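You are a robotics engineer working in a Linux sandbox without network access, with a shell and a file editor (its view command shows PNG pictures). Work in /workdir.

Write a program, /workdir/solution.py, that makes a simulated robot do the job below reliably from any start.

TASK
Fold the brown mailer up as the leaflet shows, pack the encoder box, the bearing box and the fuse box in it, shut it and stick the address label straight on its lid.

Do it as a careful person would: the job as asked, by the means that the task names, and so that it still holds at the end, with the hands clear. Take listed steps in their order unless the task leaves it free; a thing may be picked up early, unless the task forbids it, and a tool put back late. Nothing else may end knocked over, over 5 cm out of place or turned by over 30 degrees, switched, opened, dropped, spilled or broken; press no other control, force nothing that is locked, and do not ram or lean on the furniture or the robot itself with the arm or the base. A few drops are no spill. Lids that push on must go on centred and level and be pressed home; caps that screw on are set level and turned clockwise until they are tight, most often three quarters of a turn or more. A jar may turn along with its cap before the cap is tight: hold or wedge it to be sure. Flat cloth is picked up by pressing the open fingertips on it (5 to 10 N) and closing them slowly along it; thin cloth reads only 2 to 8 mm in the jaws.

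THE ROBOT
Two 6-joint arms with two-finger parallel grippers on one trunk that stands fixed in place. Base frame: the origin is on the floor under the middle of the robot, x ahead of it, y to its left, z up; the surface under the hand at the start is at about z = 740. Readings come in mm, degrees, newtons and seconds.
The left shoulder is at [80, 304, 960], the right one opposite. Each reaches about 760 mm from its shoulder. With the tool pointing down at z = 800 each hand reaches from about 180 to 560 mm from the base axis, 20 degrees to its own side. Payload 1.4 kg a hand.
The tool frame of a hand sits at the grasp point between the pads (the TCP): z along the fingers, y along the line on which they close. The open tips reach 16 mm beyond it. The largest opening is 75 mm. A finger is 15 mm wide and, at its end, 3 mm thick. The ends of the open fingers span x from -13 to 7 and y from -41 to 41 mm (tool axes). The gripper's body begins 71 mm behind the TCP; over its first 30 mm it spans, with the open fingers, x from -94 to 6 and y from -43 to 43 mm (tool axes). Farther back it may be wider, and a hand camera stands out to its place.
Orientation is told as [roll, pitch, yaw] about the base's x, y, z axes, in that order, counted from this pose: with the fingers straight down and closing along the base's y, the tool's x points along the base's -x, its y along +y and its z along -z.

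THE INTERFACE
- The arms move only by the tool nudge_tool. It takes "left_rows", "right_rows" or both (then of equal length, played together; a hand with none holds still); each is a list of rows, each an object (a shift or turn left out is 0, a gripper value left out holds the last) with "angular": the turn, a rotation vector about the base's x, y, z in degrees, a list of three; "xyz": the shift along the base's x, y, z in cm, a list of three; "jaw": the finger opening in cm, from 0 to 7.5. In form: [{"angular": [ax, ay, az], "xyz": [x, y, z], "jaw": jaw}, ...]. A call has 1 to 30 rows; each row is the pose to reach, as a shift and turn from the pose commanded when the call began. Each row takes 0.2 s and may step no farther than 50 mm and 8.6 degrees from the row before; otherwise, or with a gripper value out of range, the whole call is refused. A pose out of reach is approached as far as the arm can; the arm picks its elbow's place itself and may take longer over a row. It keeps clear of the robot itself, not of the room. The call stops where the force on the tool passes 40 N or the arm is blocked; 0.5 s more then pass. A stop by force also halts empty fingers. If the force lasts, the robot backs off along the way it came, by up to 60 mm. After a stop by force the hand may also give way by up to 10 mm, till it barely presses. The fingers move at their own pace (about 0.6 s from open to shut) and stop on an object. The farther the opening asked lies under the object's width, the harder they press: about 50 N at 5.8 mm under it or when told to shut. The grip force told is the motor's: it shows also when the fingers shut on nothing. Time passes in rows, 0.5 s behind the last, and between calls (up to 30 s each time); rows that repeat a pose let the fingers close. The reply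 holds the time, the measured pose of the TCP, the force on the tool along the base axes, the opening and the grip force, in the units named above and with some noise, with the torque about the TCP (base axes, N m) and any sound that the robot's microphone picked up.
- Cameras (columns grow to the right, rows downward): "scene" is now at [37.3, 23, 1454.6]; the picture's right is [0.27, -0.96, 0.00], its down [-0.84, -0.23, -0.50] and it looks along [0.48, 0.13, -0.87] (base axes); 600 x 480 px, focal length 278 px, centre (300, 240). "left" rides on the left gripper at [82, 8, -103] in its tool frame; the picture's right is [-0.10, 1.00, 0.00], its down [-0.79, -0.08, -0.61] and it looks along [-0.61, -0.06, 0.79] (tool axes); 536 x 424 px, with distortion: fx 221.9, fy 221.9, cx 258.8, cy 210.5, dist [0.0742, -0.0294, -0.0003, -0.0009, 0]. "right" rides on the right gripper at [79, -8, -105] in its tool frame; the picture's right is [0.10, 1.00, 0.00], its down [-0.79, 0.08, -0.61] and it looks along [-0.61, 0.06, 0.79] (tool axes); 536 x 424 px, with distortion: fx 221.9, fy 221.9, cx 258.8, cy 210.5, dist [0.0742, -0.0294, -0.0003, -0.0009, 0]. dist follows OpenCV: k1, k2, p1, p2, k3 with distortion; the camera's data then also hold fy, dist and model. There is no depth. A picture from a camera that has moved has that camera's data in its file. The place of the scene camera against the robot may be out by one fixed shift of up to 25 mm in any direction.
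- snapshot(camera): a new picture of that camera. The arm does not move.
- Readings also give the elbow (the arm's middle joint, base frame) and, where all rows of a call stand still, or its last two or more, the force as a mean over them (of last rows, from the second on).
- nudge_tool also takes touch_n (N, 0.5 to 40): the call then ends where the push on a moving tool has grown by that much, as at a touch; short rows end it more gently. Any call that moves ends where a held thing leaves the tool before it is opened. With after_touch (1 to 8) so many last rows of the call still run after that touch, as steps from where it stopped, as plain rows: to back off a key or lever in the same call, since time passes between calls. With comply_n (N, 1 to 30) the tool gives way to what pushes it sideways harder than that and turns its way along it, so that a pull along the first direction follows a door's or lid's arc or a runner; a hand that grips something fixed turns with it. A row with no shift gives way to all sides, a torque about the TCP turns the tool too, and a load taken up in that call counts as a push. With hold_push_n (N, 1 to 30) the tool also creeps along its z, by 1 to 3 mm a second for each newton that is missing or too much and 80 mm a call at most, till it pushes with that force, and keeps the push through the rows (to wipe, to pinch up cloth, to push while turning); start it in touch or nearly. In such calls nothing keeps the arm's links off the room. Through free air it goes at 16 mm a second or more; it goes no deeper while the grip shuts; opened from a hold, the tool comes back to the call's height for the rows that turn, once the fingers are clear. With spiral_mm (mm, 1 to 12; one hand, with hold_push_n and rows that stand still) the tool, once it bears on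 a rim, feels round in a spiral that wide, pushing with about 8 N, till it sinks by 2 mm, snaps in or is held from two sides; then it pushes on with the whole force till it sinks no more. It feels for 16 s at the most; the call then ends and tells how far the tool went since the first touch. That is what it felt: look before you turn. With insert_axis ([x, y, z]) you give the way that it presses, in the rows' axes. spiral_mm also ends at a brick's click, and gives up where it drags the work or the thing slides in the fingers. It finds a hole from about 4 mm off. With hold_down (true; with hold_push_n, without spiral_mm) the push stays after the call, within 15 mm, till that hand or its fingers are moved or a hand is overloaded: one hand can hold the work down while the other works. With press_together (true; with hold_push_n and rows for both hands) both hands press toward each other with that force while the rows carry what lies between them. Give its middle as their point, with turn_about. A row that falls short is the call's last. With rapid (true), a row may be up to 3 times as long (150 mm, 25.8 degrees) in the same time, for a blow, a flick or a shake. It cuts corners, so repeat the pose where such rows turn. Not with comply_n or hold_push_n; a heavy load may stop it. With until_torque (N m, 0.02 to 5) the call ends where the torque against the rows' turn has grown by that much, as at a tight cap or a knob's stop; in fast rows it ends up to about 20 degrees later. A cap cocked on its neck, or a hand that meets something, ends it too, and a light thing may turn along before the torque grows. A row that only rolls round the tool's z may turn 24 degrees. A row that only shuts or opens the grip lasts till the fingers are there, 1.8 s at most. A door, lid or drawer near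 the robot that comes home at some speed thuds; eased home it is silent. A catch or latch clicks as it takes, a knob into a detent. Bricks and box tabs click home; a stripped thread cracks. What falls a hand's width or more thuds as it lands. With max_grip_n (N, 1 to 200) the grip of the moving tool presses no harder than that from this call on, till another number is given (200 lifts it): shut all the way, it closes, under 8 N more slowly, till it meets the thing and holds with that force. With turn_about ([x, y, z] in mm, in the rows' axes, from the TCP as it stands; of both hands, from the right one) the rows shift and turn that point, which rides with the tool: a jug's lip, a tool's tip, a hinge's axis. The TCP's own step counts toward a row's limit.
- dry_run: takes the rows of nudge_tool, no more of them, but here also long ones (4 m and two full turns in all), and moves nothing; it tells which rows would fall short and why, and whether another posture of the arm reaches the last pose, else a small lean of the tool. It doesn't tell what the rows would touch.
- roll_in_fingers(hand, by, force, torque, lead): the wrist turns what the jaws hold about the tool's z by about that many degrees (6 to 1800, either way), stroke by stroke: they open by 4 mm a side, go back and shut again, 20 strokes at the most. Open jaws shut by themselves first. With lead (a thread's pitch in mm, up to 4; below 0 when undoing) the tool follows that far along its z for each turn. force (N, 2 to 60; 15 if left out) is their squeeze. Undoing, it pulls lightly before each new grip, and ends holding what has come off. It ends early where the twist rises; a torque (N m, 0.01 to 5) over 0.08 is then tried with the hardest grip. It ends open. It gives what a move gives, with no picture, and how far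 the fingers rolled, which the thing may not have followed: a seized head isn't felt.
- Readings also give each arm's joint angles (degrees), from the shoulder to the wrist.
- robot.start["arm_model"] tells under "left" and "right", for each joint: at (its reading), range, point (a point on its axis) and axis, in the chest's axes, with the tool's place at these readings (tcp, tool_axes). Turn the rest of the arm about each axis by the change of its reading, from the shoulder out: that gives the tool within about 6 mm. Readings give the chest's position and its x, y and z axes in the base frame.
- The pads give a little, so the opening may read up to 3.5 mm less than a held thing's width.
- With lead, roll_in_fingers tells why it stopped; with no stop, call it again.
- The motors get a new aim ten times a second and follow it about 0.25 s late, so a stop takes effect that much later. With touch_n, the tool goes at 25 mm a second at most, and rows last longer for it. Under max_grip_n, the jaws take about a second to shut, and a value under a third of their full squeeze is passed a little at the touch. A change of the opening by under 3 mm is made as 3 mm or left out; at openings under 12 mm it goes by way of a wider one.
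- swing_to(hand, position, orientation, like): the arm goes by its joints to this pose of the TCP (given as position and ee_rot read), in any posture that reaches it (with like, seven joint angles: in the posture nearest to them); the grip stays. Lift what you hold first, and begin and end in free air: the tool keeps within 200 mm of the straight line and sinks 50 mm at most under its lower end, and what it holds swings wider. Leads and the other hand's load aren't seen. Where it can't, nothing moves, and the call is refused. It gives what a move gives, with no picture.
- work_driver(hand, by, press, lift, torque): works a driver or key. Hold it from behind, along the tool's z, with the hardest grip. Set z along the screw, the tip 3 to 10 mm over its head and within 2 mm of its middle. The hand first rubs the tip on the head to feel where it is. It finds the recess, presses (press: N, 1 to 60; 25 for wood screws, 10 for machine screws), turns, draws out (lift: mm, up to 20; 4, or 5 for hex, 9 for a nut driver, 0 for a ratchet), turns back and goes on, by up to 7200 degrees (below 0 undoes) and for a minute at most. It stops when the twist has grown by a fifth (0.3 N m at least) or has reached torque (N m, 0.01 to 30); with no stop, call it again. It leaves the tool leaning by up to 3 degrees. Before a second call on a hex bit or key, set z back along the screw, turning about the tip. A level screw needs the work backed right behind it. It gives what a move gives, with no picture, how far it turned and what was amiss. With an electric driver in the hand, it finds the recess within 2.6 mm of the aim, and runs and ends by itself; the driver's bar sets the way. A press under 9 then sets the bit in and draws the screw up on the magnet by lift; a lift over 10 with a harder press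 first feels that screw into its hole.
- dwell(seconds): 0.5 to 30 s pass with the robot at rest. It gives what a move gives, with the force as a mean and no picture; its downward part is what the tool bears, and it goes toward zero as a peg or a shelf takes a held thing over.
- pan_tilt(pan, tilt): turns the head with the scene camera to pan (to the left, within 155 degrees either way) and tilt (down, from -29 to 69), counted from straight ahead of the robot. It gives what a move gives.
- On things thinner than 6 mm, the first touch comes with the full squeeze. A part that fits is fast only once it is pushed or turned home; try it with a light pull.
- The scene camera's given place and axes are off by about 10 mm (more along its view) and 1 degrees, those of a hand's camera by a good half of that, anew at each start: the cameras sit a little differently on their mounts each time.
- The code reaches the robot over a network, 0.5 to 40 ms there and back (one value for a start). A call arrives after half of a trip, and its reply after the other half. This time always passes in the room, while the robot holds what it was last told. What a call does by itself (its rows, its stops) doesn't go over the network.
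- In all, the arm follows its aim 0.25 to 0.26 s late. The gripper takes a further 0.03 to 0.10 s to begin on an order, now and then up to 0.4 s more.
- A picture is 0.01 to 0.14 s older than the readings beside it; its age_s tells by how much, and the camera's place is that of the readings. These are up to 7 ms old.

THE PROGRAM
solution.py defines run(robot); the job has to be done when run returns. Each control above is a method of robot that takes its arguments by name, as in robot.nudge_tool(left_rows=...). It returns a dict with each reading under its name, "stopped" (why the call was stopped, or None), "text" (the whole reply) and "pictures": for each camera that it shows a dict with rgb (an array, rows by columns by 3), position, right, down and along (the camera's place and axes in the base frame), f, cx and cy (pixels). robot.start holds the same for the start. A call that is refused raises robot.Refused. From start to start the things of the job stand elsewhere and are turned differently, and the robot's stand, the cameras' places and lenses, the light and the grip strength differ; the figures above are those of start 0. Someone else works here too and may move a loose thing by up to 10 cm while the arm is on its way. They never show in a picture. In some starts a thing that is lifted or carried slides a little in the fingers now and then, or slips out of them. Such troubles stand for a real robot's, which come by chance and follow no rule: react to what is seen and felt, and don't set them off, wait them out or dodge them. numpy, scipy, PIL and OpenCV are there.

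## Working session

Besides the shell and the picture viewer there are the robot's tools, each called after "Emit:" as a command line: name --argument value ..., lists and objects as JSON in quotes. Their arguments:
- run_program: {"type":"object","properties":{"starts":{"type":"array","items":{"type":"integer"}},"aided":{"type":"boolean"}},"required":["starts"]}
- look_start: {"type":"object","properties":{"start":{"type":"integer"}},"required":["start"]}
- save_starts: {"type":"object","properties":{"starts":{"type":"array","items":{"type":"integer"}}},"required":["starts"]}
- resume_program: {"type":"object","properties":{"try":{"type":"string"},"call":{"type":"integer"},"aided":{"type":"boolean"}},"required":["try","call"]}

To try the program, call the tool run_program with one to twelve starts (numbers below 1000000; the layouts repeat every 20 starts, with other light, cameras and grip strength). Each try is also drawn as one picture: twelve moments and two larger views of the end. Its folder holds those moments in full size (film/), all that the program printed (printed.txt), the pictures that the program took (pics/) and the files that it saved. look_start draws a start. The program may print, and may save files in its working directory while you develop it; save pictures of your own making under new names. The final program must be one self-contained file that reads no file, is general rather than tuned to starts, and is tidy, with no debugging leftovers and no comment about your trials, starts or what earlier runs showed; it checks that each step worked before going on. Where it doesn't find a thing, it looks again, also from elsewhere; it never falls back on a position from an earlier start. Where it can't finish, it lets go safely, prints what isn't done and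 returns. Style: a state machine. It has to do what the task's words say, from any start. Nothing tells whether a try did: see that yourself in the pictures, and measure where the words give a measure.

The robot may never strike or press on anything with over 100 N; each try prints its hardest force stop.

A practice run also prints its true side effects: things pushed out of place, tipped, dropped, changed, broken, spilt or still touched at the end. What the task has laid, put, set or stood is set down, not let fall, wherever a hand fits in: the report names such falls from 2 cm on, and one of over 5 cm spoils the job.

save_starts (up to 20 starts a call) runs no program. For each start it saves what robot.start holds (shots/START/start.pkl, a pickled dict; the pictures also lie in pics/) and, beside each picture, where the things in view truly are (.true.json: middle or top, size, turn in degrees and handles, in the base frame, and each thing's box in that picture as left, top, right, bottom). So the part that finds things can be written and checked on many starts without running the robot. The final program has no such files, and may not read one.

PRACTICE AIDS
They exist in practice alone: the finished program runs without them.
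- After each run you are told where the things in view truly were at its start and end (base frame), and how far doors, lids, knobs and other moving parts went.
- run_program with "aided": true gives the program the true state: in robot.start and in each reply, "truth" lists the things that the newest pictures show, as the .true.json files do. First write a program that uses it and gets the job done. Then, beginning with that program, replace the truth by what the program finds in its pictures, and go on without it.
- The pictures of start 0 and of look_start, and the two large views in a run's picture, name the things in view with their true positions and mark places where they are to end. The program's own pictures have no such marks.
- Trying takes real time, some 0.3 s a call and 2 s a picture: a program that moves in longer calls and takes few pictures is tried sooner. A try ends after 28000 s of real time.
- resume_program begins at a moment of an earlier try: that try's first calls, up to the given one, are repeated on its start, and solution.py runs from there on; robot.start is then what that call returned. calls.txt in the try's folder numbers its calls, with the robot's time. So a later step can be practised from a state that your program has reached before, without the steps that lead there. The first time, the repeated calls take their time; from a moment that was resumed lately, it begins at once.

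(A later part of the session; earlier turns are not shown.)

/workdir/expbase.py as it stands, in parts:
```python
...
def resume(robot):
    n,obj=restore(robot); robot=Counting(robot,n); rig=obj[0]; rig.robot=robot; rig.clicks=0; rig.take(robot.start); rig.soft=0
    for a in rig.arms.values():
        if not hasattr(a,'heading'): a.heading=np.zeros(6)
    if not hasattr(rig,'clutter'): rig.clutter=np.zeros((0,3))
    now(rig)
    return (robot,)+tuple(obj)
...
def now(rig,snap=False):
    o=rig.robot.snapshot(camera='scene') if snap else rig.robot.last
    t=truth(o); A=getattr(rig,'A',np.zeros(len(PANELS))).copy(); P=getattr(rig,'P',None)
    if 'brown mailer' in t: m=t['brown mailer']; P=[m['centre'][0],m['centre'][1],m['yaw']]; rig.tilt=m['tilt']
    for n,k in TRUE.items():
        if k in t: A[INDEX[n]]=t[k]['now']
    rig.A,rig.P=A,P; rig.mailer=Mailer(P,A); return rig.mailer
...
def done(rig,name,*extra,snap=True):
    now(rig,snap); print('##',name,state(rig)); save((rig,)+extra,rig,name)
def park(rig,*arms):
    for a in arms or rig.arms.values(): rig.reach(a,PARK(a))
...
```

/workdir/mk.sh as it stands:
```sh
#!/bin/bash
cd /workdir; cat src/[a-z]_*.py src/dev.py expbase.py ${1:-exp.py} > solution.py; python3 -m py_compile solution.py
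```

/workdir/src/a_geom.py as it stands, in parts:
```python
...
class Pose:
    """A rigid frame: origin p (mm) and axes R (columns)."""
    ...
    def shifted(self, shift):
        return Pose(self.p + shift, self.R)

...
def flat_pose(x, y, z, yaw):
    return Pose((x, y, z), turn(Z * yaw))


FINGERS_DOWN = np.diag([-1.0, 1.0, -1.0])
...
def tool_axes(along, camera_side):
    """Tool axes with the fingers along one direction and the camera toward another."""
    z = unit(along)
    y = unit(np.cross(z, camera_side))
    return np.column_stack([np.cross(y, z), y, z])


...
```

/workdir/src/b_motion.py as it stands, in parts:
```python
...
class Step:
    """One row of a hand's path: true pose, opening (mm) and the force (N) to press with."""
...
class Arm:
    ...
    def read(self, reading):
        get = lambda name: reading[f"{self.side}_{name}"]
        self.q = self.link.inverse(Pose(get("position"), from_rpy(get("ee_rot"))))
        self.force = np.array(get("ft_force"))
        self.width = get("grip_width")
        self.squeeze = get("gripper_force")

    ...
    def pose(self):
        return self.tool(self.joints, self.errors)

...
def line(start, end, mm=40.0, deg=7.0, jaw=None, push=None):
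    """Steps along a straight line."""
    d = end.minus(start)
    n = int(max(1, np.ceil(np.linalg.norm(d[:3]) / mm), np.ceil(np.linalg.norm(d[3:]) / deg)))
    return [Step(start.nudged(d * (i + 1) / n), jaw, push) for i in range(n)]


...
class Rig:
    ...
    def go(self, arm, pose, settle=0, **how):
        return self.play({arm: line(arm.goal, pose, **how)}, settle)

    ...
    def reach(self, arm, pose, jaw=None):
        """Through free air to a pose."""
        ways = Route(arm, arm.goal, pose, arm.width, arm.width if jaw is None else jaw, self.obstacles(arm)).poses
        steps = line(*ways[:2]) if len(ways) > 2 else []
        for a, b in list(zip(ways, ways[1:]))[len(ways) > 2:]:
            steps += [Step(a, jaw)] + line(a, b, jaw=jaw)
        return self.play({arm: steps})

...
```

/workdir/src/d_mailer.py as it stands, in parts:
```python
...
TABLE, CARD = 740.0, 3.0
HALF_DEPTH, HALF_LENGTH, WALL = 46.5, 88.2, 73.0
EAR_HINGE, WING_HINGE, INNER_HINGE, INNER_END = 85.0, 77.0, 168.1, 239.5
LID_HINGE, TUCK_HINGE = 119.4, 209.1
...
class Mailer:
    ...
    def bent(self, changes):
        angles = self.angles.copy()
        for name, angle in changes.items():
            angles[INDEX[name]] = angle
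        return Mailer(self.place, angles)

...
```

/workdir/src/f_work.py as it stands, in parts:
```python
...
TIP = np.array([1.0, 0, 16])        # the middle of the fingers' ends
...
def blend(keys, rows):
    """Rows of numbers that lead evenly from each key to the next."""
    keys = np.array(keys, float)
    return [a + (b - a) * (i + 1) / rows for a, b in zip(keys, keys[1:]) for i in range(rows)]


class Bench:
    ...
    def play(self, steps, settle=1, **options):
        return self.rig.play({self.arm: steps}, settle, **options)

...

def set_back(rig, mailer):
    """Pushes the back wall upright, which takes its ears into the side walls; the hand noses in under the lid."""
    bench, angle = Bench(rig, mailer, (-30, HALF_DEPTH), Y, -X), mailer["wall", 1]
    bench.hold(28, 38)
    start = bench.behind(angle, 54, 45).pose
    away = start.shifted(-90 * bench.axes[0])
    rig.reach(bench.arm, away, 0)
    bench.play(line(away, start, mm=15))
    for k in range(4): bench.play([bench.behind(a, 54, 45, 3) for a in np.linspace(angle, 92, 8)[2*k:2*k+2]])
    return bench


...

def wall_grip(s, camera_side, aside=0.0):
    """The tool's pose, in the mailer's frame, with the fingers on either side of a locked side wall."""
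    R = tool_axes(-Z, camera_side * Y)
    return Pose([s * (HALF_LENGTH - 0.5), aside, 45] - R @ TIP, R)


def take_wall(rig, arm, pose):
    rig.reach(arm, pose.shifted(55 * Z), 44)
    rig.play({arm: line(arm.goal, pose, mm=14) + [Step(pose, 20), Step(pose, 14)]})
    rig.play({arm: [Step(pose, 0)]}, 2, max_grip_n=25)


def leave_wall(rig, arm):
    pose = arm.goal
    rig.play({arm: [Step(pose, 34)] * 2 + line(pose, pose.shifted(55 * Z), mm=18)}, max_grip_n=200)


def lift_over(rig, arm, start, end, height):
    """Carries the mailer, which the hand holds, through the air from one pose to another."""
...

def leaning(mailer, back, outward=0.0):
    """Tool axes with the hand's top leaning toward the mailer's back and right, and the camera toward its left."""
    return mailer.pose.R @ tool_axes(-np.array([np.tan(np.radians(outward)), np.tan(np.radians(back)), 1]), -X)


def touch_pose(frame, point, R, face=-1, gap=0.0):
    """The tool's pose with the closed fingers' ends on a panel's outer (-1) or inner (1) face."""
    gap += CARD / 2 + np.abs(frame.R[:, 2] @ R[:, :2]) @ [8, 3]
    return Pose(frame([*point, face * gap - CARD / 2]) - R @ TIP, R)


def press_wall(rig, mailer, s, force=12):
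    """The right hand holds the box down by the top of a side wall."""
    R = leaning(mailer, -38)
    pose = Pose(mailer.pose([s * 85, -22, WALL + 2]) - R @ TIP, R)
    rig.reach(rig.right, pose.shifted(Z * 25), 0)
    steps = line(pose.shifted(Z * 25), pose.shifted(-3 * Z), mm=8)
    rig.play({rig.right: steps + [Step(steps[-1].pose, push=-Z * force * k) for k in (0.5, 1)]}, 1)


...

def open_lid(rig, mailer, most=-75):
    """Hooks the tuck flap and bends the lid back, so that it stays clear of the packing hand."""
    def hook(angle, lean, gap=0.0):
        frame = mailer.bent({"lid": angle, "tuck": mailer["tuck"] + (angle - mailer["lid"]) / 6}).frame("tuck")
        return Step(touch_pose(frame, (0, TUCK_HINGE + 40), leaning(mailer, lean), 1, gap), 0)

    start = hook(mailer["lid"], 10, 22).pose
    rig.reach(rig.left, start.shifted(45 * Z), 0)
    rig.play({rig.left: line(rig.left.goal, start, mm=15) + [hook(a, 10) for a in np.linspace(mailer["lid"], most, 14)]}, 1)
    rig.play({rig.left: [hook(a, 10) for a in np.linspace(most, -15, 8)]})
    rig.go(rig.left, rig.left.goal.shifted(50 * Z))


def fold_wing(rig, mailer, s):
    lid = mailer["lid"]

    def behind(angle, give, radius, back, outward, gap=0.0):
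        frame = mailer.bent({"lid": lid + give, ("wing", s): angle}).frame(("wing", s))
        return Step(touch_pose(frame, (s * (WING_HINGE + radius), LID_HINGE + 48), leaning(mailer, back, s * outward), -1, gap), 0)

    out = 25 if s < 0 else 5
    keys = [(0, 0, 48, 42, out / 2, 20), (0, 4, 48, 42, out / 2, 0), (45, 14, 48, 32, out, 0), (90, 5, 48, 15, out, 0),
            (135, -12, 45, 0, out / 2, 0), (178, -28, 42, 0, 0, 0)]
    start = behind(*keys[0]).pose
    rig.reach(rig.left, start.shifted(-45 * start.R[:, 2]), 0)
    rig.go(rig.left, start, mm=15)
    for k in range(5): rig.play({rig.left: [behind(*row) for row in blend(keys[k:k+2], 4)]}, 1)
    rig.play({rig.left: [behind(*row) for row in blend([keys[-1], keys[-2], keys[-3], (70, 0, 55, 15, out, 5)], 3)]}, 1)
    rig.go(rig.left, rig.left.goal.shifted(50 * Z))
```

```bash
cd /workdir && python3 - <<'EOF'
s=open('src/f_work.py').read()
s=s.replace("mailer.pose([s * 85, -22, WALL + 2])","mailer.pose([s * 82, -22, WALL + 2])")
s=s.replace('''[hook(a, 10) for a in np.linspace(most, -15, 8)]})
    rig.go(rig.left, rig.left.goal.shifted(50 * Z))''','''[hook(a, 10) for a in np.linspace(most, -25, 6)]})
    rig.go(rig.left, rig.left.goal.shifted(25 * Z))''')
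a=s.index('def fold_wing')
s=s[:a]+'''def sweep_wing(rig, mailer, s, push, release):
    """Turns a wing with the closed fingers; the keys are (angle, the lid's give, radius, lean back, lean outward, gap)."""
    def behind(angle, give, radius, back, outward, gap):
        frame = mailer.bent({"lid": mailer["lid"] + give, ("wing", s): angle}).frame(("wing", s))
        return Step(touch_pose(frame, (s * (WING_HINGE + radius), LID_HINGE + 46), leaning(mailer, back, s * outward), -1, gap), 0)

    start = behind(*push[0]).pose
    rig.reach(rig.left, start.shifted(-40 * start.R[:, 2]), 0)
    rig.go(rig.left, start, mm=15)
    for k in range(len(push)-1): rig.play({rig.left: [behind(*row) for row in blend(push[k:k+2], 4)]}, 1)
    rig.play({rig.left: [behind(*row) for row in blend([push[-1]] + release, 3)]})
    rig.go(rig.left, rig.left.goal.shifted(-35 * rig.left.goal.R[:, 2]))


def fold_wing(rig, mailer, s):
    out = 30 if s < 0 else 8
    sweep_wing(rig, mailer, s, [(0, 0, 50, 32, out / 2, 18), (0, 0, 50, 32, out / 2, 0), (25, 7, 50, 28, out, 0),
                                (65, 3, 48, 15, out, 0), (105, 0, 44, 0, out, 0)], [(70, 0, 48, 10, out, 0), (40, 0, 52, 20, out, 6)])


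def flatten_wing(rig, mailer, s):
    out, angle = 25 if s < 0 else 5, mailer["wing", s]
    sweep_wing(rig, mailer, s, [(angle - 10, 0, 48, 30, out, 12), (angle, 0, 48, 30, out, 0), (95, 0, 46, 15, out, 0),
                                (135, -12, 44, 0, out / 2, 0), (178, -30, 42, 0, 0, 0)],
               [(135, -14, 44, 0, out / 2, 0), (85, -8, 48, 15, out, 5)])


def bend_tuck(rig, mailer, lid=-100, most=115):
    """Takes the tuck flap by its edge and leads it down behind the box, which bends both its crease and the lid's."""
    def on(lid, tuck, width, beyond=0.0):
        frame = mailer.bent({"lid": lid, "tuck": tuck}).frame("tuck")
        R = frame.R @ tool_axes(-Y, -X)
        return Step(Pose(frame([-25, TUCK_HINGE + 42 + beyond, -CARD / 2]) - R @ TIP, R), width)

    start = mailer["lid"], mailer["tuck"]
    rig.reach(rig.left, on(*start, 50, 50).pose, 50)
    rig.play({rig.left: line(rig.left.goal, on(*start, 50).pose, mm=15) + [on(*start, 14)] * 2})
    rig.play({rig.left: [on(*start, 0)]}, 2, max_grip_n=20)
    rig.play({rig.left: [on(*row, 0) for row in blend([start, (lid, most)], 14)]}, 1)
    rest = 0.6 * (lid + 15), 0.6 * (most - 15)
    rig.play({rig.left: [on(*row, 0) for row in blend([(lid, most), rest], 8)]})
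    rig.play({rig.left: [on(*rest, 40)] * 2 + line(on(*rest, 40).pose, on(*rest, 40, 50).pose, mm=20)}, max_grip_n=200)
'''
open('src/f_work.py','w').write(s)
EOF
cat > exp.py <<'EOF'
def main(robot):
    robot,rig,*_=resume(robot); L,R=rig.left,rig.right
    m=now(rig); TOUCH.append(1)
    press_wall(rig,m,-1)
    fold_wing(rig,now(rig),-1); done(rig,'w1')
    fold_wing(rig,now(rig),1); done(rig,'w2')
    open_lid(rig,now(rig))
    done(rig,'lidback')
    flatten_wing(rig,now(rig),-1); done(rig,'f1')
    flatten_wing(rig,now(rig),1); done(rig,'f2')
    bend_tuck(rig,now(rig)); done(rig,'tuck')
EOF
./mk.sh
```

```text
(no output)
```

Emit:
resume_program --try "118_start4" --call 254 --aided true

```text
start 4: the program ran to its end; ended at 474 s after 11 calls; force stops 0; side effects: parcel left roll is still touched; picture: runs/122_start4/film.png
truly, at the start (base frame, mm): brown mailer middle [381.0, 39.0, 741.0], turned -94.0 degrees; encoder box middle [578.0, 373.0, 748.0], turned 28.0 degrees; brown mailer inside top [385.0, 39.0, 743.0], turned -94.0 degrees; bearing box middle [576.0, 457.0, 748.0], turned 180.0 degrees; fuse box middle [517.0, 258.0, 748.0], turned -120.0 degrees; address label middle [377.0, -287.0, 815.0], turned -67.0 degrees; label feeder middle [420.0, -268.0, 777.0], turned -67.0 degrees; brown mailer right inner wall middle [368.0, -165.0, 741.0], turned to -0.0 degrees (shut 90.0, open 0.0); brown mailer right wall top middle [371.0, -126.0, 741.0], turned to -0.0 degrees (shut 90.0, open 0.0); brown mailer right outer wall middle [373.0, -86.0, 741.0], turned to -0.0 degrees (shut 90.0, open 0.0); brown mailer right front ear middle [293.0, -61.0, 741.0], turned to -0.0 degrees (shut 90.0, open 0.0); brown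 mailer right back ear middle [456.0, -71.0, 741.0], turned to 0.0 degrees (shut 90.0, open 0.0); brown mailer left inner wall middle [394.0, 242.0, 741.0], turned to -0.0 degrees (shut 90.0, open 0.0); brown mailer right lid wing middle [537.0, -74.0, 741.0], turned to 0.0 degrees (shut 90.0, open 0.0)
truly, at the end (base frame, mm): brown mailer middle [385.0, 52.0, 742.0], turned -1.0 degrees; encoder box middle [578.0, 373.0, 748.0], turned 28.0 degrees; brown mailer inside top [385.0, 56.0, 743.0], turned -1.0 degrees; bearing box middle [576.0, 457.0, 748.0], turned 180.0 degrees; fuse box middle [293.0, 559.0, 748.0], turned -154.0 degrees; address label middle [377.0, -287.0, 815.0], turned -67.0 degrees; brown mailer left wall top middle [300.0, 53.0, 814.0], turned to 92.5 degrees (shut 90.0, open 0.0); brown mailer left front ear middle [300.0, 27.0, 776.0], turned to 89.4 degrees (shut 90.0, open 0.0); brown mailer left outer wall middle [297.0, 53.0, 778.0], turned to 89.6 degrees (shut 90.0, open 0.0); brown mailer left lid wing middle [284.0, 85.0, 857.0], turned to 22.4 degrees (shut 90.0, open 0.0); brown mailer left back ear middle [300.0, 78.0, 776.0], turned to 89.4 degrees (shut 90.0, open 0.0); brown mailer front wall middle [385.0, 6.0, 778.0], turned to 90.7 degrees (shut 90.0, open 0.0); brown mailer lid middle [385.0, 93.0, 860.0], turned to 3.6 degrees (shut 90.0, open 0.0); brown mailer back wall middle [386.0, 98.0, 779.0], turned to 91.0 degrees (shut 90.0, open 0.0); brown mailer tuck flap middle [385.0, 75.0, 934.0], turned to 21.1 degrees (shut 90.0, open 0.0); brown mailer right wall top middle [470.0, 51.0, 816.0], turned to 87.7 degrees (shut 90.0, open 0.0)
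truly, parts that move: brown mailer right inner wall turns from 90 (shut) to 0 (open) degrees: -0 at the start, -0 to 91.8 on the way, 91.7 at the end; brown mailer right wall top turns from 90 (shut) to 0 (open) degrees: -0 at the start, -0 to 87.7 on the way, 87.7 at the end; brown mailer right outer wall turns from 90 (shut) to 0 (open) degrees: -0 at the start, -0 to -0 on the way, -0 at the end; brown mailer right front ear turns from 90 (shut) to 0 (open) degrees: -0 at the start, -0 to -0 on the way, -0 at the end; brown mailer right back ear turns from 90 (shut) to 0 (open) degrees: 0 at the start, 0 to 0 on the way, 0 at the end; brown mailer left inner wall turns from 90 (shut) to 0 (open) degrees: -0 at the start, -0 to -0 on the way, -0 at the end; brown mailer right lid wing turns from 90 (shut) to 0 (open) degrees: 0 at the start, 0 to 0.3 on the way, 0.3 at the end; brown mailer lid turns from 90 (shut) to 0 (open) degrees: 1.7 at the start, 1.7 to 15.6 on the way, 3.6 at the end
restored /workdir/runs/118_start4/ck_254_formed.pkl 0.6
[256] press_wall: r[-88.4 -20.7  73.7] e[-6.1  1.3  1.7] w0 M[375.  58.   2.] Lt=91 |l  |r f-:Lo-1@[1,-2,17] f-:Lt-1@[0,-4,16] f-:Li-1@[-6,-4,16] f+:Lo1@[1,-2,17] f+:Lt0@[-6,-1,18] f+:Li0@[-6,-1,18]
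[258] sweep_wing: l[-129.5   68.   117.9] e[-2.3  2.  -0.5] w0 M[375.  58.   2.] Lt=92 |l  |r 
[259] sweep_wing: l[-127.5   49.1  116. ] e[-0.5  1.1 -1.6] w0 M[375.  58.   2.]  |l f-:Lw2@[7,-6,16] |r 
[260] sweep_wing: l[-129.7   25.5  108.5] e[-5.1  4.5 -5.1] w0 M[375.  58.   2.] Lid=6 Lw=18 |l f-:Lw-1@[-10,-4,14] f+:Lw1@[-8,-1,18] |r 
[261] sweep_wing: l[-118.     9.1  104.6] e[-12.4   7.9  -8.2] w0 M[375.  58.   2.] Lid=8 Lw=45 |l f-:Lw-3@[-26,-8,-5] f+:Lw0@[-14,-1,14] |r 
[262] sweep_wing: l[-113.8   10.3  105.1] e[-27.1   9.7  -9.5] w0 M[386.  52.  -1.] Lid=16 T=29 |l f-:Lw-4@[-25,-6,-4] f+:Lw0@[-33,-1,-6] |r 
[263] sweep_wing: l[-136.1   21.4  116.2] e[-0.   2.4 -0. ] w0 M[385.  52.  -1.] Lid=4 T=21 Lw=22 |l f-:Lw-1@[-7,-3,16] f+:Lw1@[-1,-3,18] |r 
[264] sweep_wing: l[-148.7   22.5  152.1] e[ 4.3 -5.5  6.6] w0 M[385.  52.  -1.]  |l  |r 
## w1 M[385.  52.  -1.] F=91 B=91 Lid=4 T=21 Lo=90 Lt=92 Li=93 Lfe=89 Lbe=89 Lw=22 Ro=88 Rt=88 Ri=92 Rfe=89 Rbe=89
== checkpoint w1: call 265 t=474.0
OUT OF REACH reach left -16.6 [517.9 142.9 909.4] [ 7.  72.6 -1.7 97.  56.7  7. ]
aborted
```

```bash
cd /workdir && python3 - <<'EOF'
s=open('src/f_work.py').read()
a=s.index('def set_back'); b=s.index('def wall_grip')
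s=s[:a]+s[b:]
a=s.index('def leaning')
s=s[:a]+'''def leaning(mailer, back, right=0.0, camera_side=-X):
    """Tool axes with the hand's top leaning toward the mailer's back and its right."""
    return mailer.pose.R @ tool_axes(-np.array([np.tan(np.radians(right)), np.tan(np.radians(back)), 1]), camera_side)


def touch(frame, point, R, face=-1, gap=0.0, push=0.0):
    """The step that brings the closed fingers' ends onto a panel's outer (-1) or inner (1) face."""
    gap += CARD / 2 + np.abs(frame.R[:, 2] @ R[:, :2]) @ [8, 3]
    return Step(Pose(frame([*point, face * gap - CARD / 2]) - R @ TIP, R), 0, -face * push * frame.R[:, 2])


def press(rig, arm, point, R, force, drop=25):
    """Sets the closed fingers down on a point and keeps them pressed there."""
    pose = Pose(point - R @ TIP, R)
    rig.reach(arm, pose.shifted(Z * drop), 0)
    steps = line(arm.goal, pose.shifted(Z * 12), mm=20) + line(pose.shifted(Z * 12), pose.shifted(-3 * Z), mm=8)
    rig.play({arm: steps + [Step(steps[-1].pose, push=-Z * force * k) for k in (0.5, 1)]}, 1)


def let_go(rig, arm, height=30):
    pose = arm.pose
    rig.play({arm: [Step(pose)] + line(pose, pose.shifted(Z * height), mm=20)})


def set_walls(rig, mailer):
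    """Pushes the back wall upright and then the front wall against it, until the ears snap under the side walls' tops."""
    def back(angle, push=0.0, gap=0.0):
        frame = mailer.bent({("wall", 1): angle}).frame(("wall", 1))
        return touch(frame, (15, HALF_DEPTH + 57), leaning(mailer, 44), gap=gap, push=push)

    def front(angle, push=0.0, gap=0.0):
        frame = mailer.bent({("wall", -1): angle}).frame(("wall", -1))
        gap += np.interp(angle, (30, 80), (10, 0))
        return touch(frame, (30, -HALF_DEPTH - 57), leaning(mailer, -8, 38), gap=gap, push=push)

    left, right = rig.left, rig.right
    press(rig, left, mailer.pose([20, -14, 0]), leaning(mailer, 0, 0, X), 20, 90)
    start = back(mailer["wall", 1]).pose
    rig.reach(right, start.shifted(mailer.pose.R @ [0, 55, 0]), 0)
    rig.go(right, start, mm=15)
    rig.play({right: [back(a, 3) for a in np.linspace(mailer["wall", 1], 78, 5)]}, 1)
    rig.play({right: [back(86, push) for push in (3, 5, 7, 8)]}, 2)
    rig.play({right: [back(90, 1), back(90)]}, 1)
    let_go(rig, left, 95)
    start = front(mailer["wall", -1], gap=12).pose
    rig.reach(left, start.shifted(25 * Z), 0)
    rig.go(left, start, mm=12)
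    rig.play({left: [front(a, 2) for a in np.linspace(mailer["wall", -1], 78, 6)]}, 1)
    rig.play({left: [front(86, push) for push in (3, 5, 7, 8)], right: [back(90, push) for push in (3, 5, 7, 8)]}, 2)
    rig.play({left: [front(90, gap=gap) for gap in (0, 10, 25)], right: [back(90, gap=gap) for gap in (0, 10, 25)]})


def side_arm(rig, mailer, s):
    """The arm on the same side of the robot as one end of the mailer."""
    return rig.left if s * mailer.pose.R[1, 0] > 0 else rig.right


def hold_side(rig, mailer, s):
    press(rig, side_arm(rig, mailer, s), mailer.pose([s * 84, -20, WALL + 2]), leaning(mailer, 0, s * 35, -s * X), 12)


def fold_wing(rig, mailer, s):
    """Folds a wing of the upright lid right over, so that it springs back no farther than square."""
    arm = side_arm(rig, mailer, s)

    def behind(angle, give, radius, back, gap, push):
        frame = mailer.bent({"lid": mailer["lid"] + give, ("wing", s): angle}).frame(("wing", s))
        return touch(frame, (s * (WING_HINGE + radius), LID_HINGE + 48), leaning(mailer, back, s * 38, -s * X), gap=gap, push=push)

    keys = [(0, 0, 48, 10, 20, 0), (0, 0, 48, 10, 0, 0), (25, 6, 49, 8, 0, 1.2), (65, 3, 49, 0, 0, 1.2), (105, -2, 48, -5, 0, 1),
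            (145, -6, 46, -15, 0, 1), (178, -12, 44, -22, 0, 1.2)]
    start = behind(*keys[0]).pose
    rig.reach(arm, start.shifted(-30 * start.R[:, 2]), 0)
    rig.go(arm, start, mm=15)
    for k in range(len(keys) - 1): rig.play({arm: [behind(*row) for row in blend(keys[k:k+2], 4)]}, 1)
    rig.play({arm: [behind(*row) for row in blend([keys[-1], (140, -4, 46, -15, 0, 0), (80, 0, 48, 0, 8, 0)], 4)]})
    rig.go(arm, arm.goal.shifted(-35 * arm.goal.R[:, 2]))


'''+s[s.index('def open_lid'):s.index('def sweep_wing')]+s[s.index('def bend_tuck'):]
open('src/f_work.py','w').write(s)
EOF
cat > exp.py <<'EOF'
def main(robot):
    robot,rig,*_=resume(robot); L,R=rig.left,rig.right
    m=now(rig); leave_wall(rig,R); rig.play({L:[Step(L.goal,30)]*2+line(L.goal,L.goal.shifted(85*Z),mm=20)}); park(rig,R); TOUCH.append(1)
    set_walls(rig,now(rig)); done(rig,'formed')
    hold_side(rig,now(rig),-1)
    fold_wing(rig,now(rig),1); done(rig,'w1')
    let_go(rig,R); hold_side(rig,now(rig),1)
    fold_wing(rig,now(rig),-1); done(rig,'w2')
EOF
./mk.sh
```

```text
(no output)
```

Emit:
resume_program --try "115_start4" --call 221 --aided true

```text
start 4: the program ran to its end; ended at 418 s after 6 calls; force stops 0; side effects: parcel is still touched; parcel flap is still touched; picture: runs/123_start4/film.png
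truly, at the start (base frame, mm): brown mailer middle [381.0, 39.0, 741.0], turned -94.0 degrees; encoder box middle [578.0, 373.0, 748.0], turned 28.0 degrees; brown mailer inside top [385.0, 39.0, 743.0], turned -94.0 degrees; bearing box middle [576.0, 457.0, 748.0], turned 180.0 degrees; fuse box middle [517.0, 258.0, 748.0], turned -120.0 degrees; address label middle [377.0, -287.0, 815.0], turned -67.0 degrees; label feeder middle [420.0, -268.0, 777.0], turned -67.0 degrees; brown mailer right inner wall middle [368.0, -165.0, 741.0], turned to -0.0 degrees (shut 90.0, open 0.0); brown mailer right wall top middle [371.0, -126.0, 741.0], turned to -0.0 degrees (shut 90.0, open 0.0); brown mailer right outer wall middle [373.0, -86.0, 741.0], turned to -0.0 degrees (shut 90.0, open 0.0); brown mailer right front ear middle [293.0, -61.0, 741.0], turned to -0.0 degrees (shut 90.0, open 0.0); brown mailer right back ear middle [456.0, -71.0, 741.0], turned to 0.0 degrees (shut 90.0, open 0.0); brown mailer left inner wall middle [394.0, 242.0, 741.0], turned to -0.0 degrees (shut 90.0, open 0.0); brown mailer right lid wing middle [537.0, -74.0, 741.0], turned to 0.0 degrees (shut 90.0, open 0.0)
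truly, at the end (base frame, mm): brown mailer middle [407.0, 88.0, 741.0], turned 91.0 degrees; encoder box middle [578.0, 373.0, 748.0], turned 28.0 degrees; brown mailer inside top [403.0, 88.0, 743.0], turned 91.0 degrees; bearing box middle [576.0, 457.0, 748.0], turned 180.0 degrees; fuse box middle [293.0, 559.0, 748.0], turned -154.0 degrees; address label middle [377.0, -287.0, 815.0], turned -67.0 degrees; brown mailer left lid wing middle [289.0, -18.0, 832.0], turned to 0.2 degrees (shut 90.0, open 0.0); brown mailer front wall middle [479.0, 90.0, 767.0], turned to 45.2 degrees (shut 90.0, open 0.0); brown mailer right inner wall middle [405.0, 170.0, 779.0], turned to 89.7 degrees (shut 90.0, open 0.0); brown mailer right outer wall middle [405.0, 177.0, 778.0], turned to 88.2 degrees (shut 90.0, open 0.0); brown mailer right front ear middle [461.0, 175.0, 781.0], turned to 88.0 degrees (shut 90.0, open 0.0); brown mailer back wall middle [337.0, 86.0, 770.0], turned to 51.0 degrees (shut 90.0, open 0.0); brown mailer right wall top middle [405.0, 175.0, 815.0], turned to 89.7 degrees (shut 90.0, open 0.0); brown mailer right back ear middle [352.0, 172.0, 781.0], turned to 88.1 degrees (shut 90.0, open 0.0); brown mailer left inner wall middle [409.0, 6.0, 780.0], turned to 95.1 degrees (shut 90.0, open 0.0); brown mailer lid middle [286.0, 85.0, 833.0], turned to -0.7 degrees (shut 90.0, open 0.0)
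truly, parts that move: brown mailer right inner wall turns from 90 (shut) to 0 (open) degrees: -0 at the start, -0 to 89.7 on the way, 89.7 at the end; brown mailer right wall top turns from 90 (shut) to 0 (open) degrees: -0 at the start, -0 to 89.7 on the way, 89.7 at the end; brown mailer right outer wall turns from 90 (shut) to 0 (open) degrees: -0 at the start, -0 to 88.3 on the way, 88.2 at the end; brown mailer right front ear turns from 90 (shut) to 0 (open) degrees: -0 at the start, -0 to 88 on the way, 88 at the end; brown mailer right back ear turns from 90 (shut) to 0 (open) degrees: 0 at the start, 0 to 88.1 on the way, 88.1 at the end; brown mailer left inner wall turns from 90 (shut) to 0 (open) degrees: -0 at the start, -0 to 96.3 on the way, 95.1 at the end; brown mailer right lid wing turns from 90 (shut) to 0 (open) degrees: 0 at the start, 0 to 0.3 on the way, 0.3 at the end; brown mailer left wall top turns from 90 (shut) to 0 (open) degrees: 84.2 at the start, 84.2 to 84.3 on the way, 84.3 at the end
restored /workdir/runs/115_start4/ck_221_closed.pkl 0.2
[222] leave_wall: r[-80.4   0.4  97.2] e[-0.3 -2.1 -1.9] w34 M[407.  88.  91.] Lo=88 Li=95 Lfe=88 Lbe=88
[223] main: l[ 81.9   3.5 102.8] e[ 0.3 -1.5  0.3] w30 M[407.  88.  91.] 
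[226] press: l[ 19.9 -12.5   1.3] e[-0.1  1.5  4.3] w0 M[407.  88.  91.]  |l f-:floor1@[8,2,19] f+:floor1@[8,2,19] |r 
call cut short: None ["right hand out of reach, approached as far as the arm can: row 17 (row 17: the arm would meet the robot's body; short by 7.0 mm and 1.0 degrees)"]
[227] reach: r[-98.9 152.8  89. ] e[0. 0. 0.] w0 M[407.  88.  91.]  |l  |r body:T-7@[-86,-37,-66]
aborted
```

```bash
cd /workdir && python3 - <<'EOF'
s=open('src/f_work.py').read()
a=s.index('def set_walls'); b=s.index('def side_arm')
s=s[:a]+'''def set_walls(rig, mailer):
    """Pushes the back and front walls upright against each other, until the ears snap under the side walls' tops."""
    def on(e, angle, push=0.0, gap=0.0, radius=55):
        frame = mailer.bent({("wall", e): angle}).frame(("wall", e))
        return touch(frame, (-30, e * (HALF_DEPTH + radius)), leaning(mailer, e * 44), gap=gap, push=push)

    left, right = rig.left, rig.right
    press(rig, right, mailer.pose([-30, 18, 0]), leaning(mailer, -36), 18)
    start = on(1, mailer["wall", 1]).pose
    rig.reach(left, start.shifted(mailer.pose.R @ [0, 70, 0]), 0)
    rig.go(left, start, mm=15)
    rig.play({left: [on(1, a, 3) for a in np.linspace(mailer["wall", 1], 78, 5)] + [on(1, 85, push) for push in (3, 5, 7, 8)]}, 2)
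    rig.play({left: [on(1, 90, 1), on(1, 90)]}, 1)
    let_go(rig, right, 30)
    rig.reach(right, on(-1, mailer["wall", -1] - 10, radius=95).pose, 0)
    rig.go(right, on(-1, mailer["wall", -1] - 5).pose, mm=12)
    rig.play({right: [on(-1, a, 2) for a in np.linspace(mailer["wall", -1], 78, 6)]}, 1)
    rig.play({arm: [on(e, angle, push) for push in (3, 5, 7, 8)] for arm, e, angle in ((left, 1, 90), (right, -1, 85))}, 2)
    rig.play({arm: [on(e, 90, gap=gap) for gap in (0, 12, 30, 50)] for arm, e in ((left, 1), (right, -1))})


def front_grip():
    """The tool's pose, in the mailer's frame, with the fingers on either side of the upright front wall."""
    return Pose([33, -HALF_DEPTH, 48] - FINGERS_DOWN @ TIP, FINGERS_DOWN)


'''+s[b:]
s=s.replace("rig.reach(arm, pose.shifted(55 * Z), 44)","rig.reach(arm, pose.shifted(45 * Z), 40)").replace("line(pose, pose.shifted(55 * Z), mm=18)}, max_grip_n=200)","line(pose, pose.shifted(45 * Z), mm=18)}, max_grip_n=200)")
open('src/f_work.py','w').write(s)
EOF
cat > exp.py <<'EOF'
def main(robot):
    robot,rig,*_=resume(robot); L,R=rig.left,rig.right
    TOUCH.append(1)
    set_walls(rig,now(rig)); park(rig,R); done(rig,'formed'); m=now(rig)
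    take_wall(rig,L,m.pose*front_grip()); lift_over(rig,L,m.pose,flat_pose(400,40,743,88),15); leave_wall(rig,L); done(rig,'turned')
    hold_side(rig,now(rig),-1)
    fold_wing(rig,now(rig),1); done(rig,'w1')
    let_go(rig,R); hold_side(rig,now(rig),1)
    fold_wing(rig,now(rig),-1); done(rig,'w2')
EOF
./mk.sh
```

```text
(no output)
```

Emit:
resume_program --try "116_start4" --call 230 --aided true

```text
start 4: the program ran to its end; ended at 483 s after 35 calls; force stops 0; side effects: none; picture: runs/124_start4/film.png
truly, at the start (base frame, mm): brown mailer middle [381.0, 39.0, 741.0], turned -94.0 degrees; encoder box middle [578.0, 373.0, 748.0], turned 28.0 degrees; brown mailer inside top [385.0, 39.0, 743.0], turned -94.0 degrees; bearing box middle [576.0, 457.0, 748.0], turned 180.0 degrees; fuse box middle [517.0, 258.0, 748.0], turned -120.0 degrees; address label middle [377.0, -287.0, 815.0], turned -67.0 degrees; label feeder middle [420.0, -268.0, 777.0], turned -67.0 degrees; brown mailer right inner wall middle [368.0, -165.0, 741.0], turned to -0.0 degrees (shut 90.0, open 0.0); brown mailer right wall top middle [371.0, -126.0, 741.0], turned to -0.0 degrees (shut 90.0, open 0.0); brown mailer right outer wall middle [373.0, -86.0, 741.0], turned to -0.0 degrees (shut 90.0, open 0.0); brown mailer right front ear middle [293.0, -61.0, 741.0], turned to -0.0 degrees (shut 90.0, open 0.0); brown mailer right back ear middle [456.0, -71.0, 741.0], turned to 0.0 degrees (shut 90.0, open 0.0); brown mailer left inner wall middle [394.0, 242.0, 741.0], turned to -0.0 degrees (shut 90.0, open 0.0); brown mailer right lid wing middle [537.0, -74.0, 741.0], turned to 0.0 degrees (shut 90.0, open 0.0)
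truly, at the end (base frame, mm): brown mailer middle [470.0, -2.0, 821.0], turned 32.0 degrees; encoder box middle [578.0, 373.0, 748.0], turned 28.0 degrees; brown mailer inside top [467.0, 0.0, 822.0], turned 32.0 degrees; bearing box middle [576.0, 457.0, 748.0], turned 180.0 degrees; fuse box middle [293.0, 559.0, 748.0], turned -154.0 degrees; address label middle [377.0, -287.0, 815.0], turned -67.0 degrees; brown mailer left wall top middle [384.0, -56.0, 774.0], turned to 87.6 degrees (shut 90.0, open 0.0); brown mailer left front ear middle [427.0, -60.0, 758.0], turned to 89.4 degrees (shut 90.0, open 0.0); brown mailer left inner wall middle [413.0, -38.0, 763.0], turned to 91.8 degrees (shut 90.0, open 0.0); brown mailer left outer wall middle [411.0, -39.0, 756.0], turned to 89.6 degrees (shut 90.0, open 0.0); brown mailer front wall middle [467.0, -59.0, 836.0], turned to 90.1 degrees (shut 90.0, open 0.0); brown mailer lid middle [358.0, -24.0, 870.0], turned to 4.9 degrees (shut 90.0, open 0.0); brown mailer left back ear middle [400.0, -16.0, 758.0], turned to 89.4 degrees (shut 90.0, open 0.0); brown mailer left lid wing middle [323.0, -46.0, 775.0], turned to 0.3 degrees (shut 90.0, open 0.0); brown mailer back wall middle [418.0, 19.0, 836.0], turned to 90.9 degrees (shut 90.0, open 0.0); brown mailer tuck flap middle [310.0, -76.0, 901.0], turned to 19.1 degrees (shut 90.0, open 0.0)
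truly, parts that move: brown mailer right inner wall turns from 90 (shut) to 0 (open) degrees: -0 at the start, -0 to 91.7 on the way, 91.3 at the end; brown mailer right wall top turns from 90 (shut) to 0 (open) degrees: -0 at the start, -0 to 88.2 on the way, 88.2 at the end; brown mailer right outer wall turns from 90 (shut) to 0 (open) degrees: -0 at the start, -0 to 89.6 on the way, 89.6 at the end; brown mailer right front ear turns from 90 (shut) to 0 (open) degrees: -0 at the start, -0 to 89.4 on the way, 89.4 at the end; brown mailer right back ear turns from 90 (shut) to 0 (open) degrees: 0 at the start, 0 to 89.4 on the way, 89.4 at the end; brown mailer left inner wall turns from 90 (shut) to 0 (open) degrees: -0 at the start, -0 to 95.1 on the way, 91.8 at the end; brown mailer right lid wing turns from 90 (shut) to 0 (open) degrees: 0 at the start, -0.2 to 14.4 on the way, 2.5 at the end; brown mailer tuck flap turns from 90 (shut) to 0 (open) degrees: 19.6 at the start, 19.1 to 19.6 on the way, 19.1 at the end
 0.] F=79 B=91 Lid=4 T=20 Lo=90 Lt=87 Li=93 Lfe=89 Lbe=89 Ro=88 Rt=89 Ri=92 Rfe=89 Rbe=89
== checkpoint formed: call 244 t=445.3
[246] take_wall: l[ 32.8 -46.5  48.2] e[-0.2  0.   0.2] w14 M[375.  63.   0.] F=89 Ro=90 Rt=88 |l  |r 
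[247] take_wall: l[ 33.  -48.5  48.1] e[-0.   0.   0.1] w3 M[375.  65.   0.]  |l f-:F1@[-33,1,-7] f+:F-2@[7,2,13] |r 
[248] lift_over: l[ 31.6 -46.7  59.8] e[-1.4 -0.3 -3.2] w3 M[400.  40.  88.] t1  |l f-:F-0@[7,0,5] f+:F0@[-22,0,5] |r 
[249] lift_over: l[ 32.  -47.2  48.7] e[-1.1 -1.1  0.7] w3 M[401.  39.  89.] F=90 |l f-:F1@[8,1,-6] f+:F-1@[-29,1,-6] |r 
[250] leave_wall: l[ 32.2 -46.4  93.7] e[-0.9 -0.3  0.7] w34 M[401.  39.  89.]  |l  |r 
## turned M[401.  39.  89.] F=90 B=91 Lid=4 T=20 Lo=90 Lt=87 Li=93 Lfe=89 Lbe=89 Ro=90 Rt=88 Ri=92 Rfe=89 Rbe=89
== checkpoint turned: call 251 t=460.9
[253] press: r[-84.8 -15.5  72.7] e[-0.8  4.2  0.7] w0 M[401.  39.  89.]  |l  |r f-:Lo-3@[-3,-2,15] f-:Lt-3@[-3,-2,15] f-:Li1@[3,-2,18] f+:Lo-2@[-3,2,15] f+:Lt-2@[-3,2,15] f+:Li1@[3,3,18] cam:T-1@[102,-29,-90]
[255] fold_wing: l[125.7  69.9 120.9] e[ 0.8  3.9 -0.6] w0 M[400.  39.  89.] B=90 Lid=3 |l  |r 
[256] fold_wing: l[125.1  46.7 120.3] e[0.2 0.7 0.6] w0 M[400.  39.  89.]  |l f-:Rw-4@[-6,-5,-1] f+:Rw0@[-9,-1,18] |r 
[257] fold_wing: l[117.9  38.5 115.7] e[0.3 0.5 0.2] w0 M[408.  42.  84.] t1 Rw=7 |l f-:Rw-6@[-1,-6,-8] f+:Rw-3@[3,1,15] |r 
[258] fold_wing: l[ 91.2  42.6 112.8] e[-0.7  1.7 -0.4] w0 M[422.  45.  76.] t1 Rw=2 |l f-:Rw-9@[-7,-8,-23] f+:Rw-3@[3,1,11] |r 
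[259] fold_wing: l[ 66.   43.6 115.6] e[ 7.   5.3 -1.1] w0 M[427.  44.  73.] t8 Rw=5 |l f-:Lid-4@[-8,-2,10] f-:Rw-10@[-4,-8,-28] f+:Lid-3@[5,1,10] f+:Rw-1@[6,-1,-8] |r 
[260] fold_wing: l[ 33.2  49.2 127.9] e[11. -4.  8.] w0 M[430.  43.  70.] t21 Rw=14 |l f-:Lid-9@[-3,-11,-34] f-:T-9@[-2,-10,-33] f-:Rw-5@[-12,-14,-31] f+:Lid1@[10,-3,2] |r 
[261] fold_wing: l[-61.5 124.6 127.8] e[-6.   1.5  7.8] w0 M[470.  -2.  32.] t66 B=91 Lid=5 Rw=2 |l  |r 
[262] fold_wing: l[ 21.  155.3 115.9] e[0.2 0.7 0.6] w0 M[470.  -2.  32.] t66  |l  |r 
[263] fold_wing: l[ 38.2 171.3 145.5] e[ 5.2 -1.1  2.6] w0 M[470.  -2.  32.] t66  |l  |r 
## w1 M[470.  -2.  32.] t66 F=90 B=91 Lid=5 T=19 Lo=90 Lt=88 Li=92 Lfe=89 Lbe=89 Ro=90 Rt=88 Ri=91 Rfe=89 Rbe=89 Rw=2
== checkpoint w1: call 264 t=482.1
[265] let_go: r[-102.5  -20.    60.6] e[ 4.6 -1.2  3.7] w0 M[470.  -2.  32.] t66  |l  |r cam:T-4@[107,-6,-96]
OUT OF REACH reach left -139.2 [560.3  30.8 855.5] [  16.9   84.3 -124.1  110.    62.8   45. ]
aborted
```

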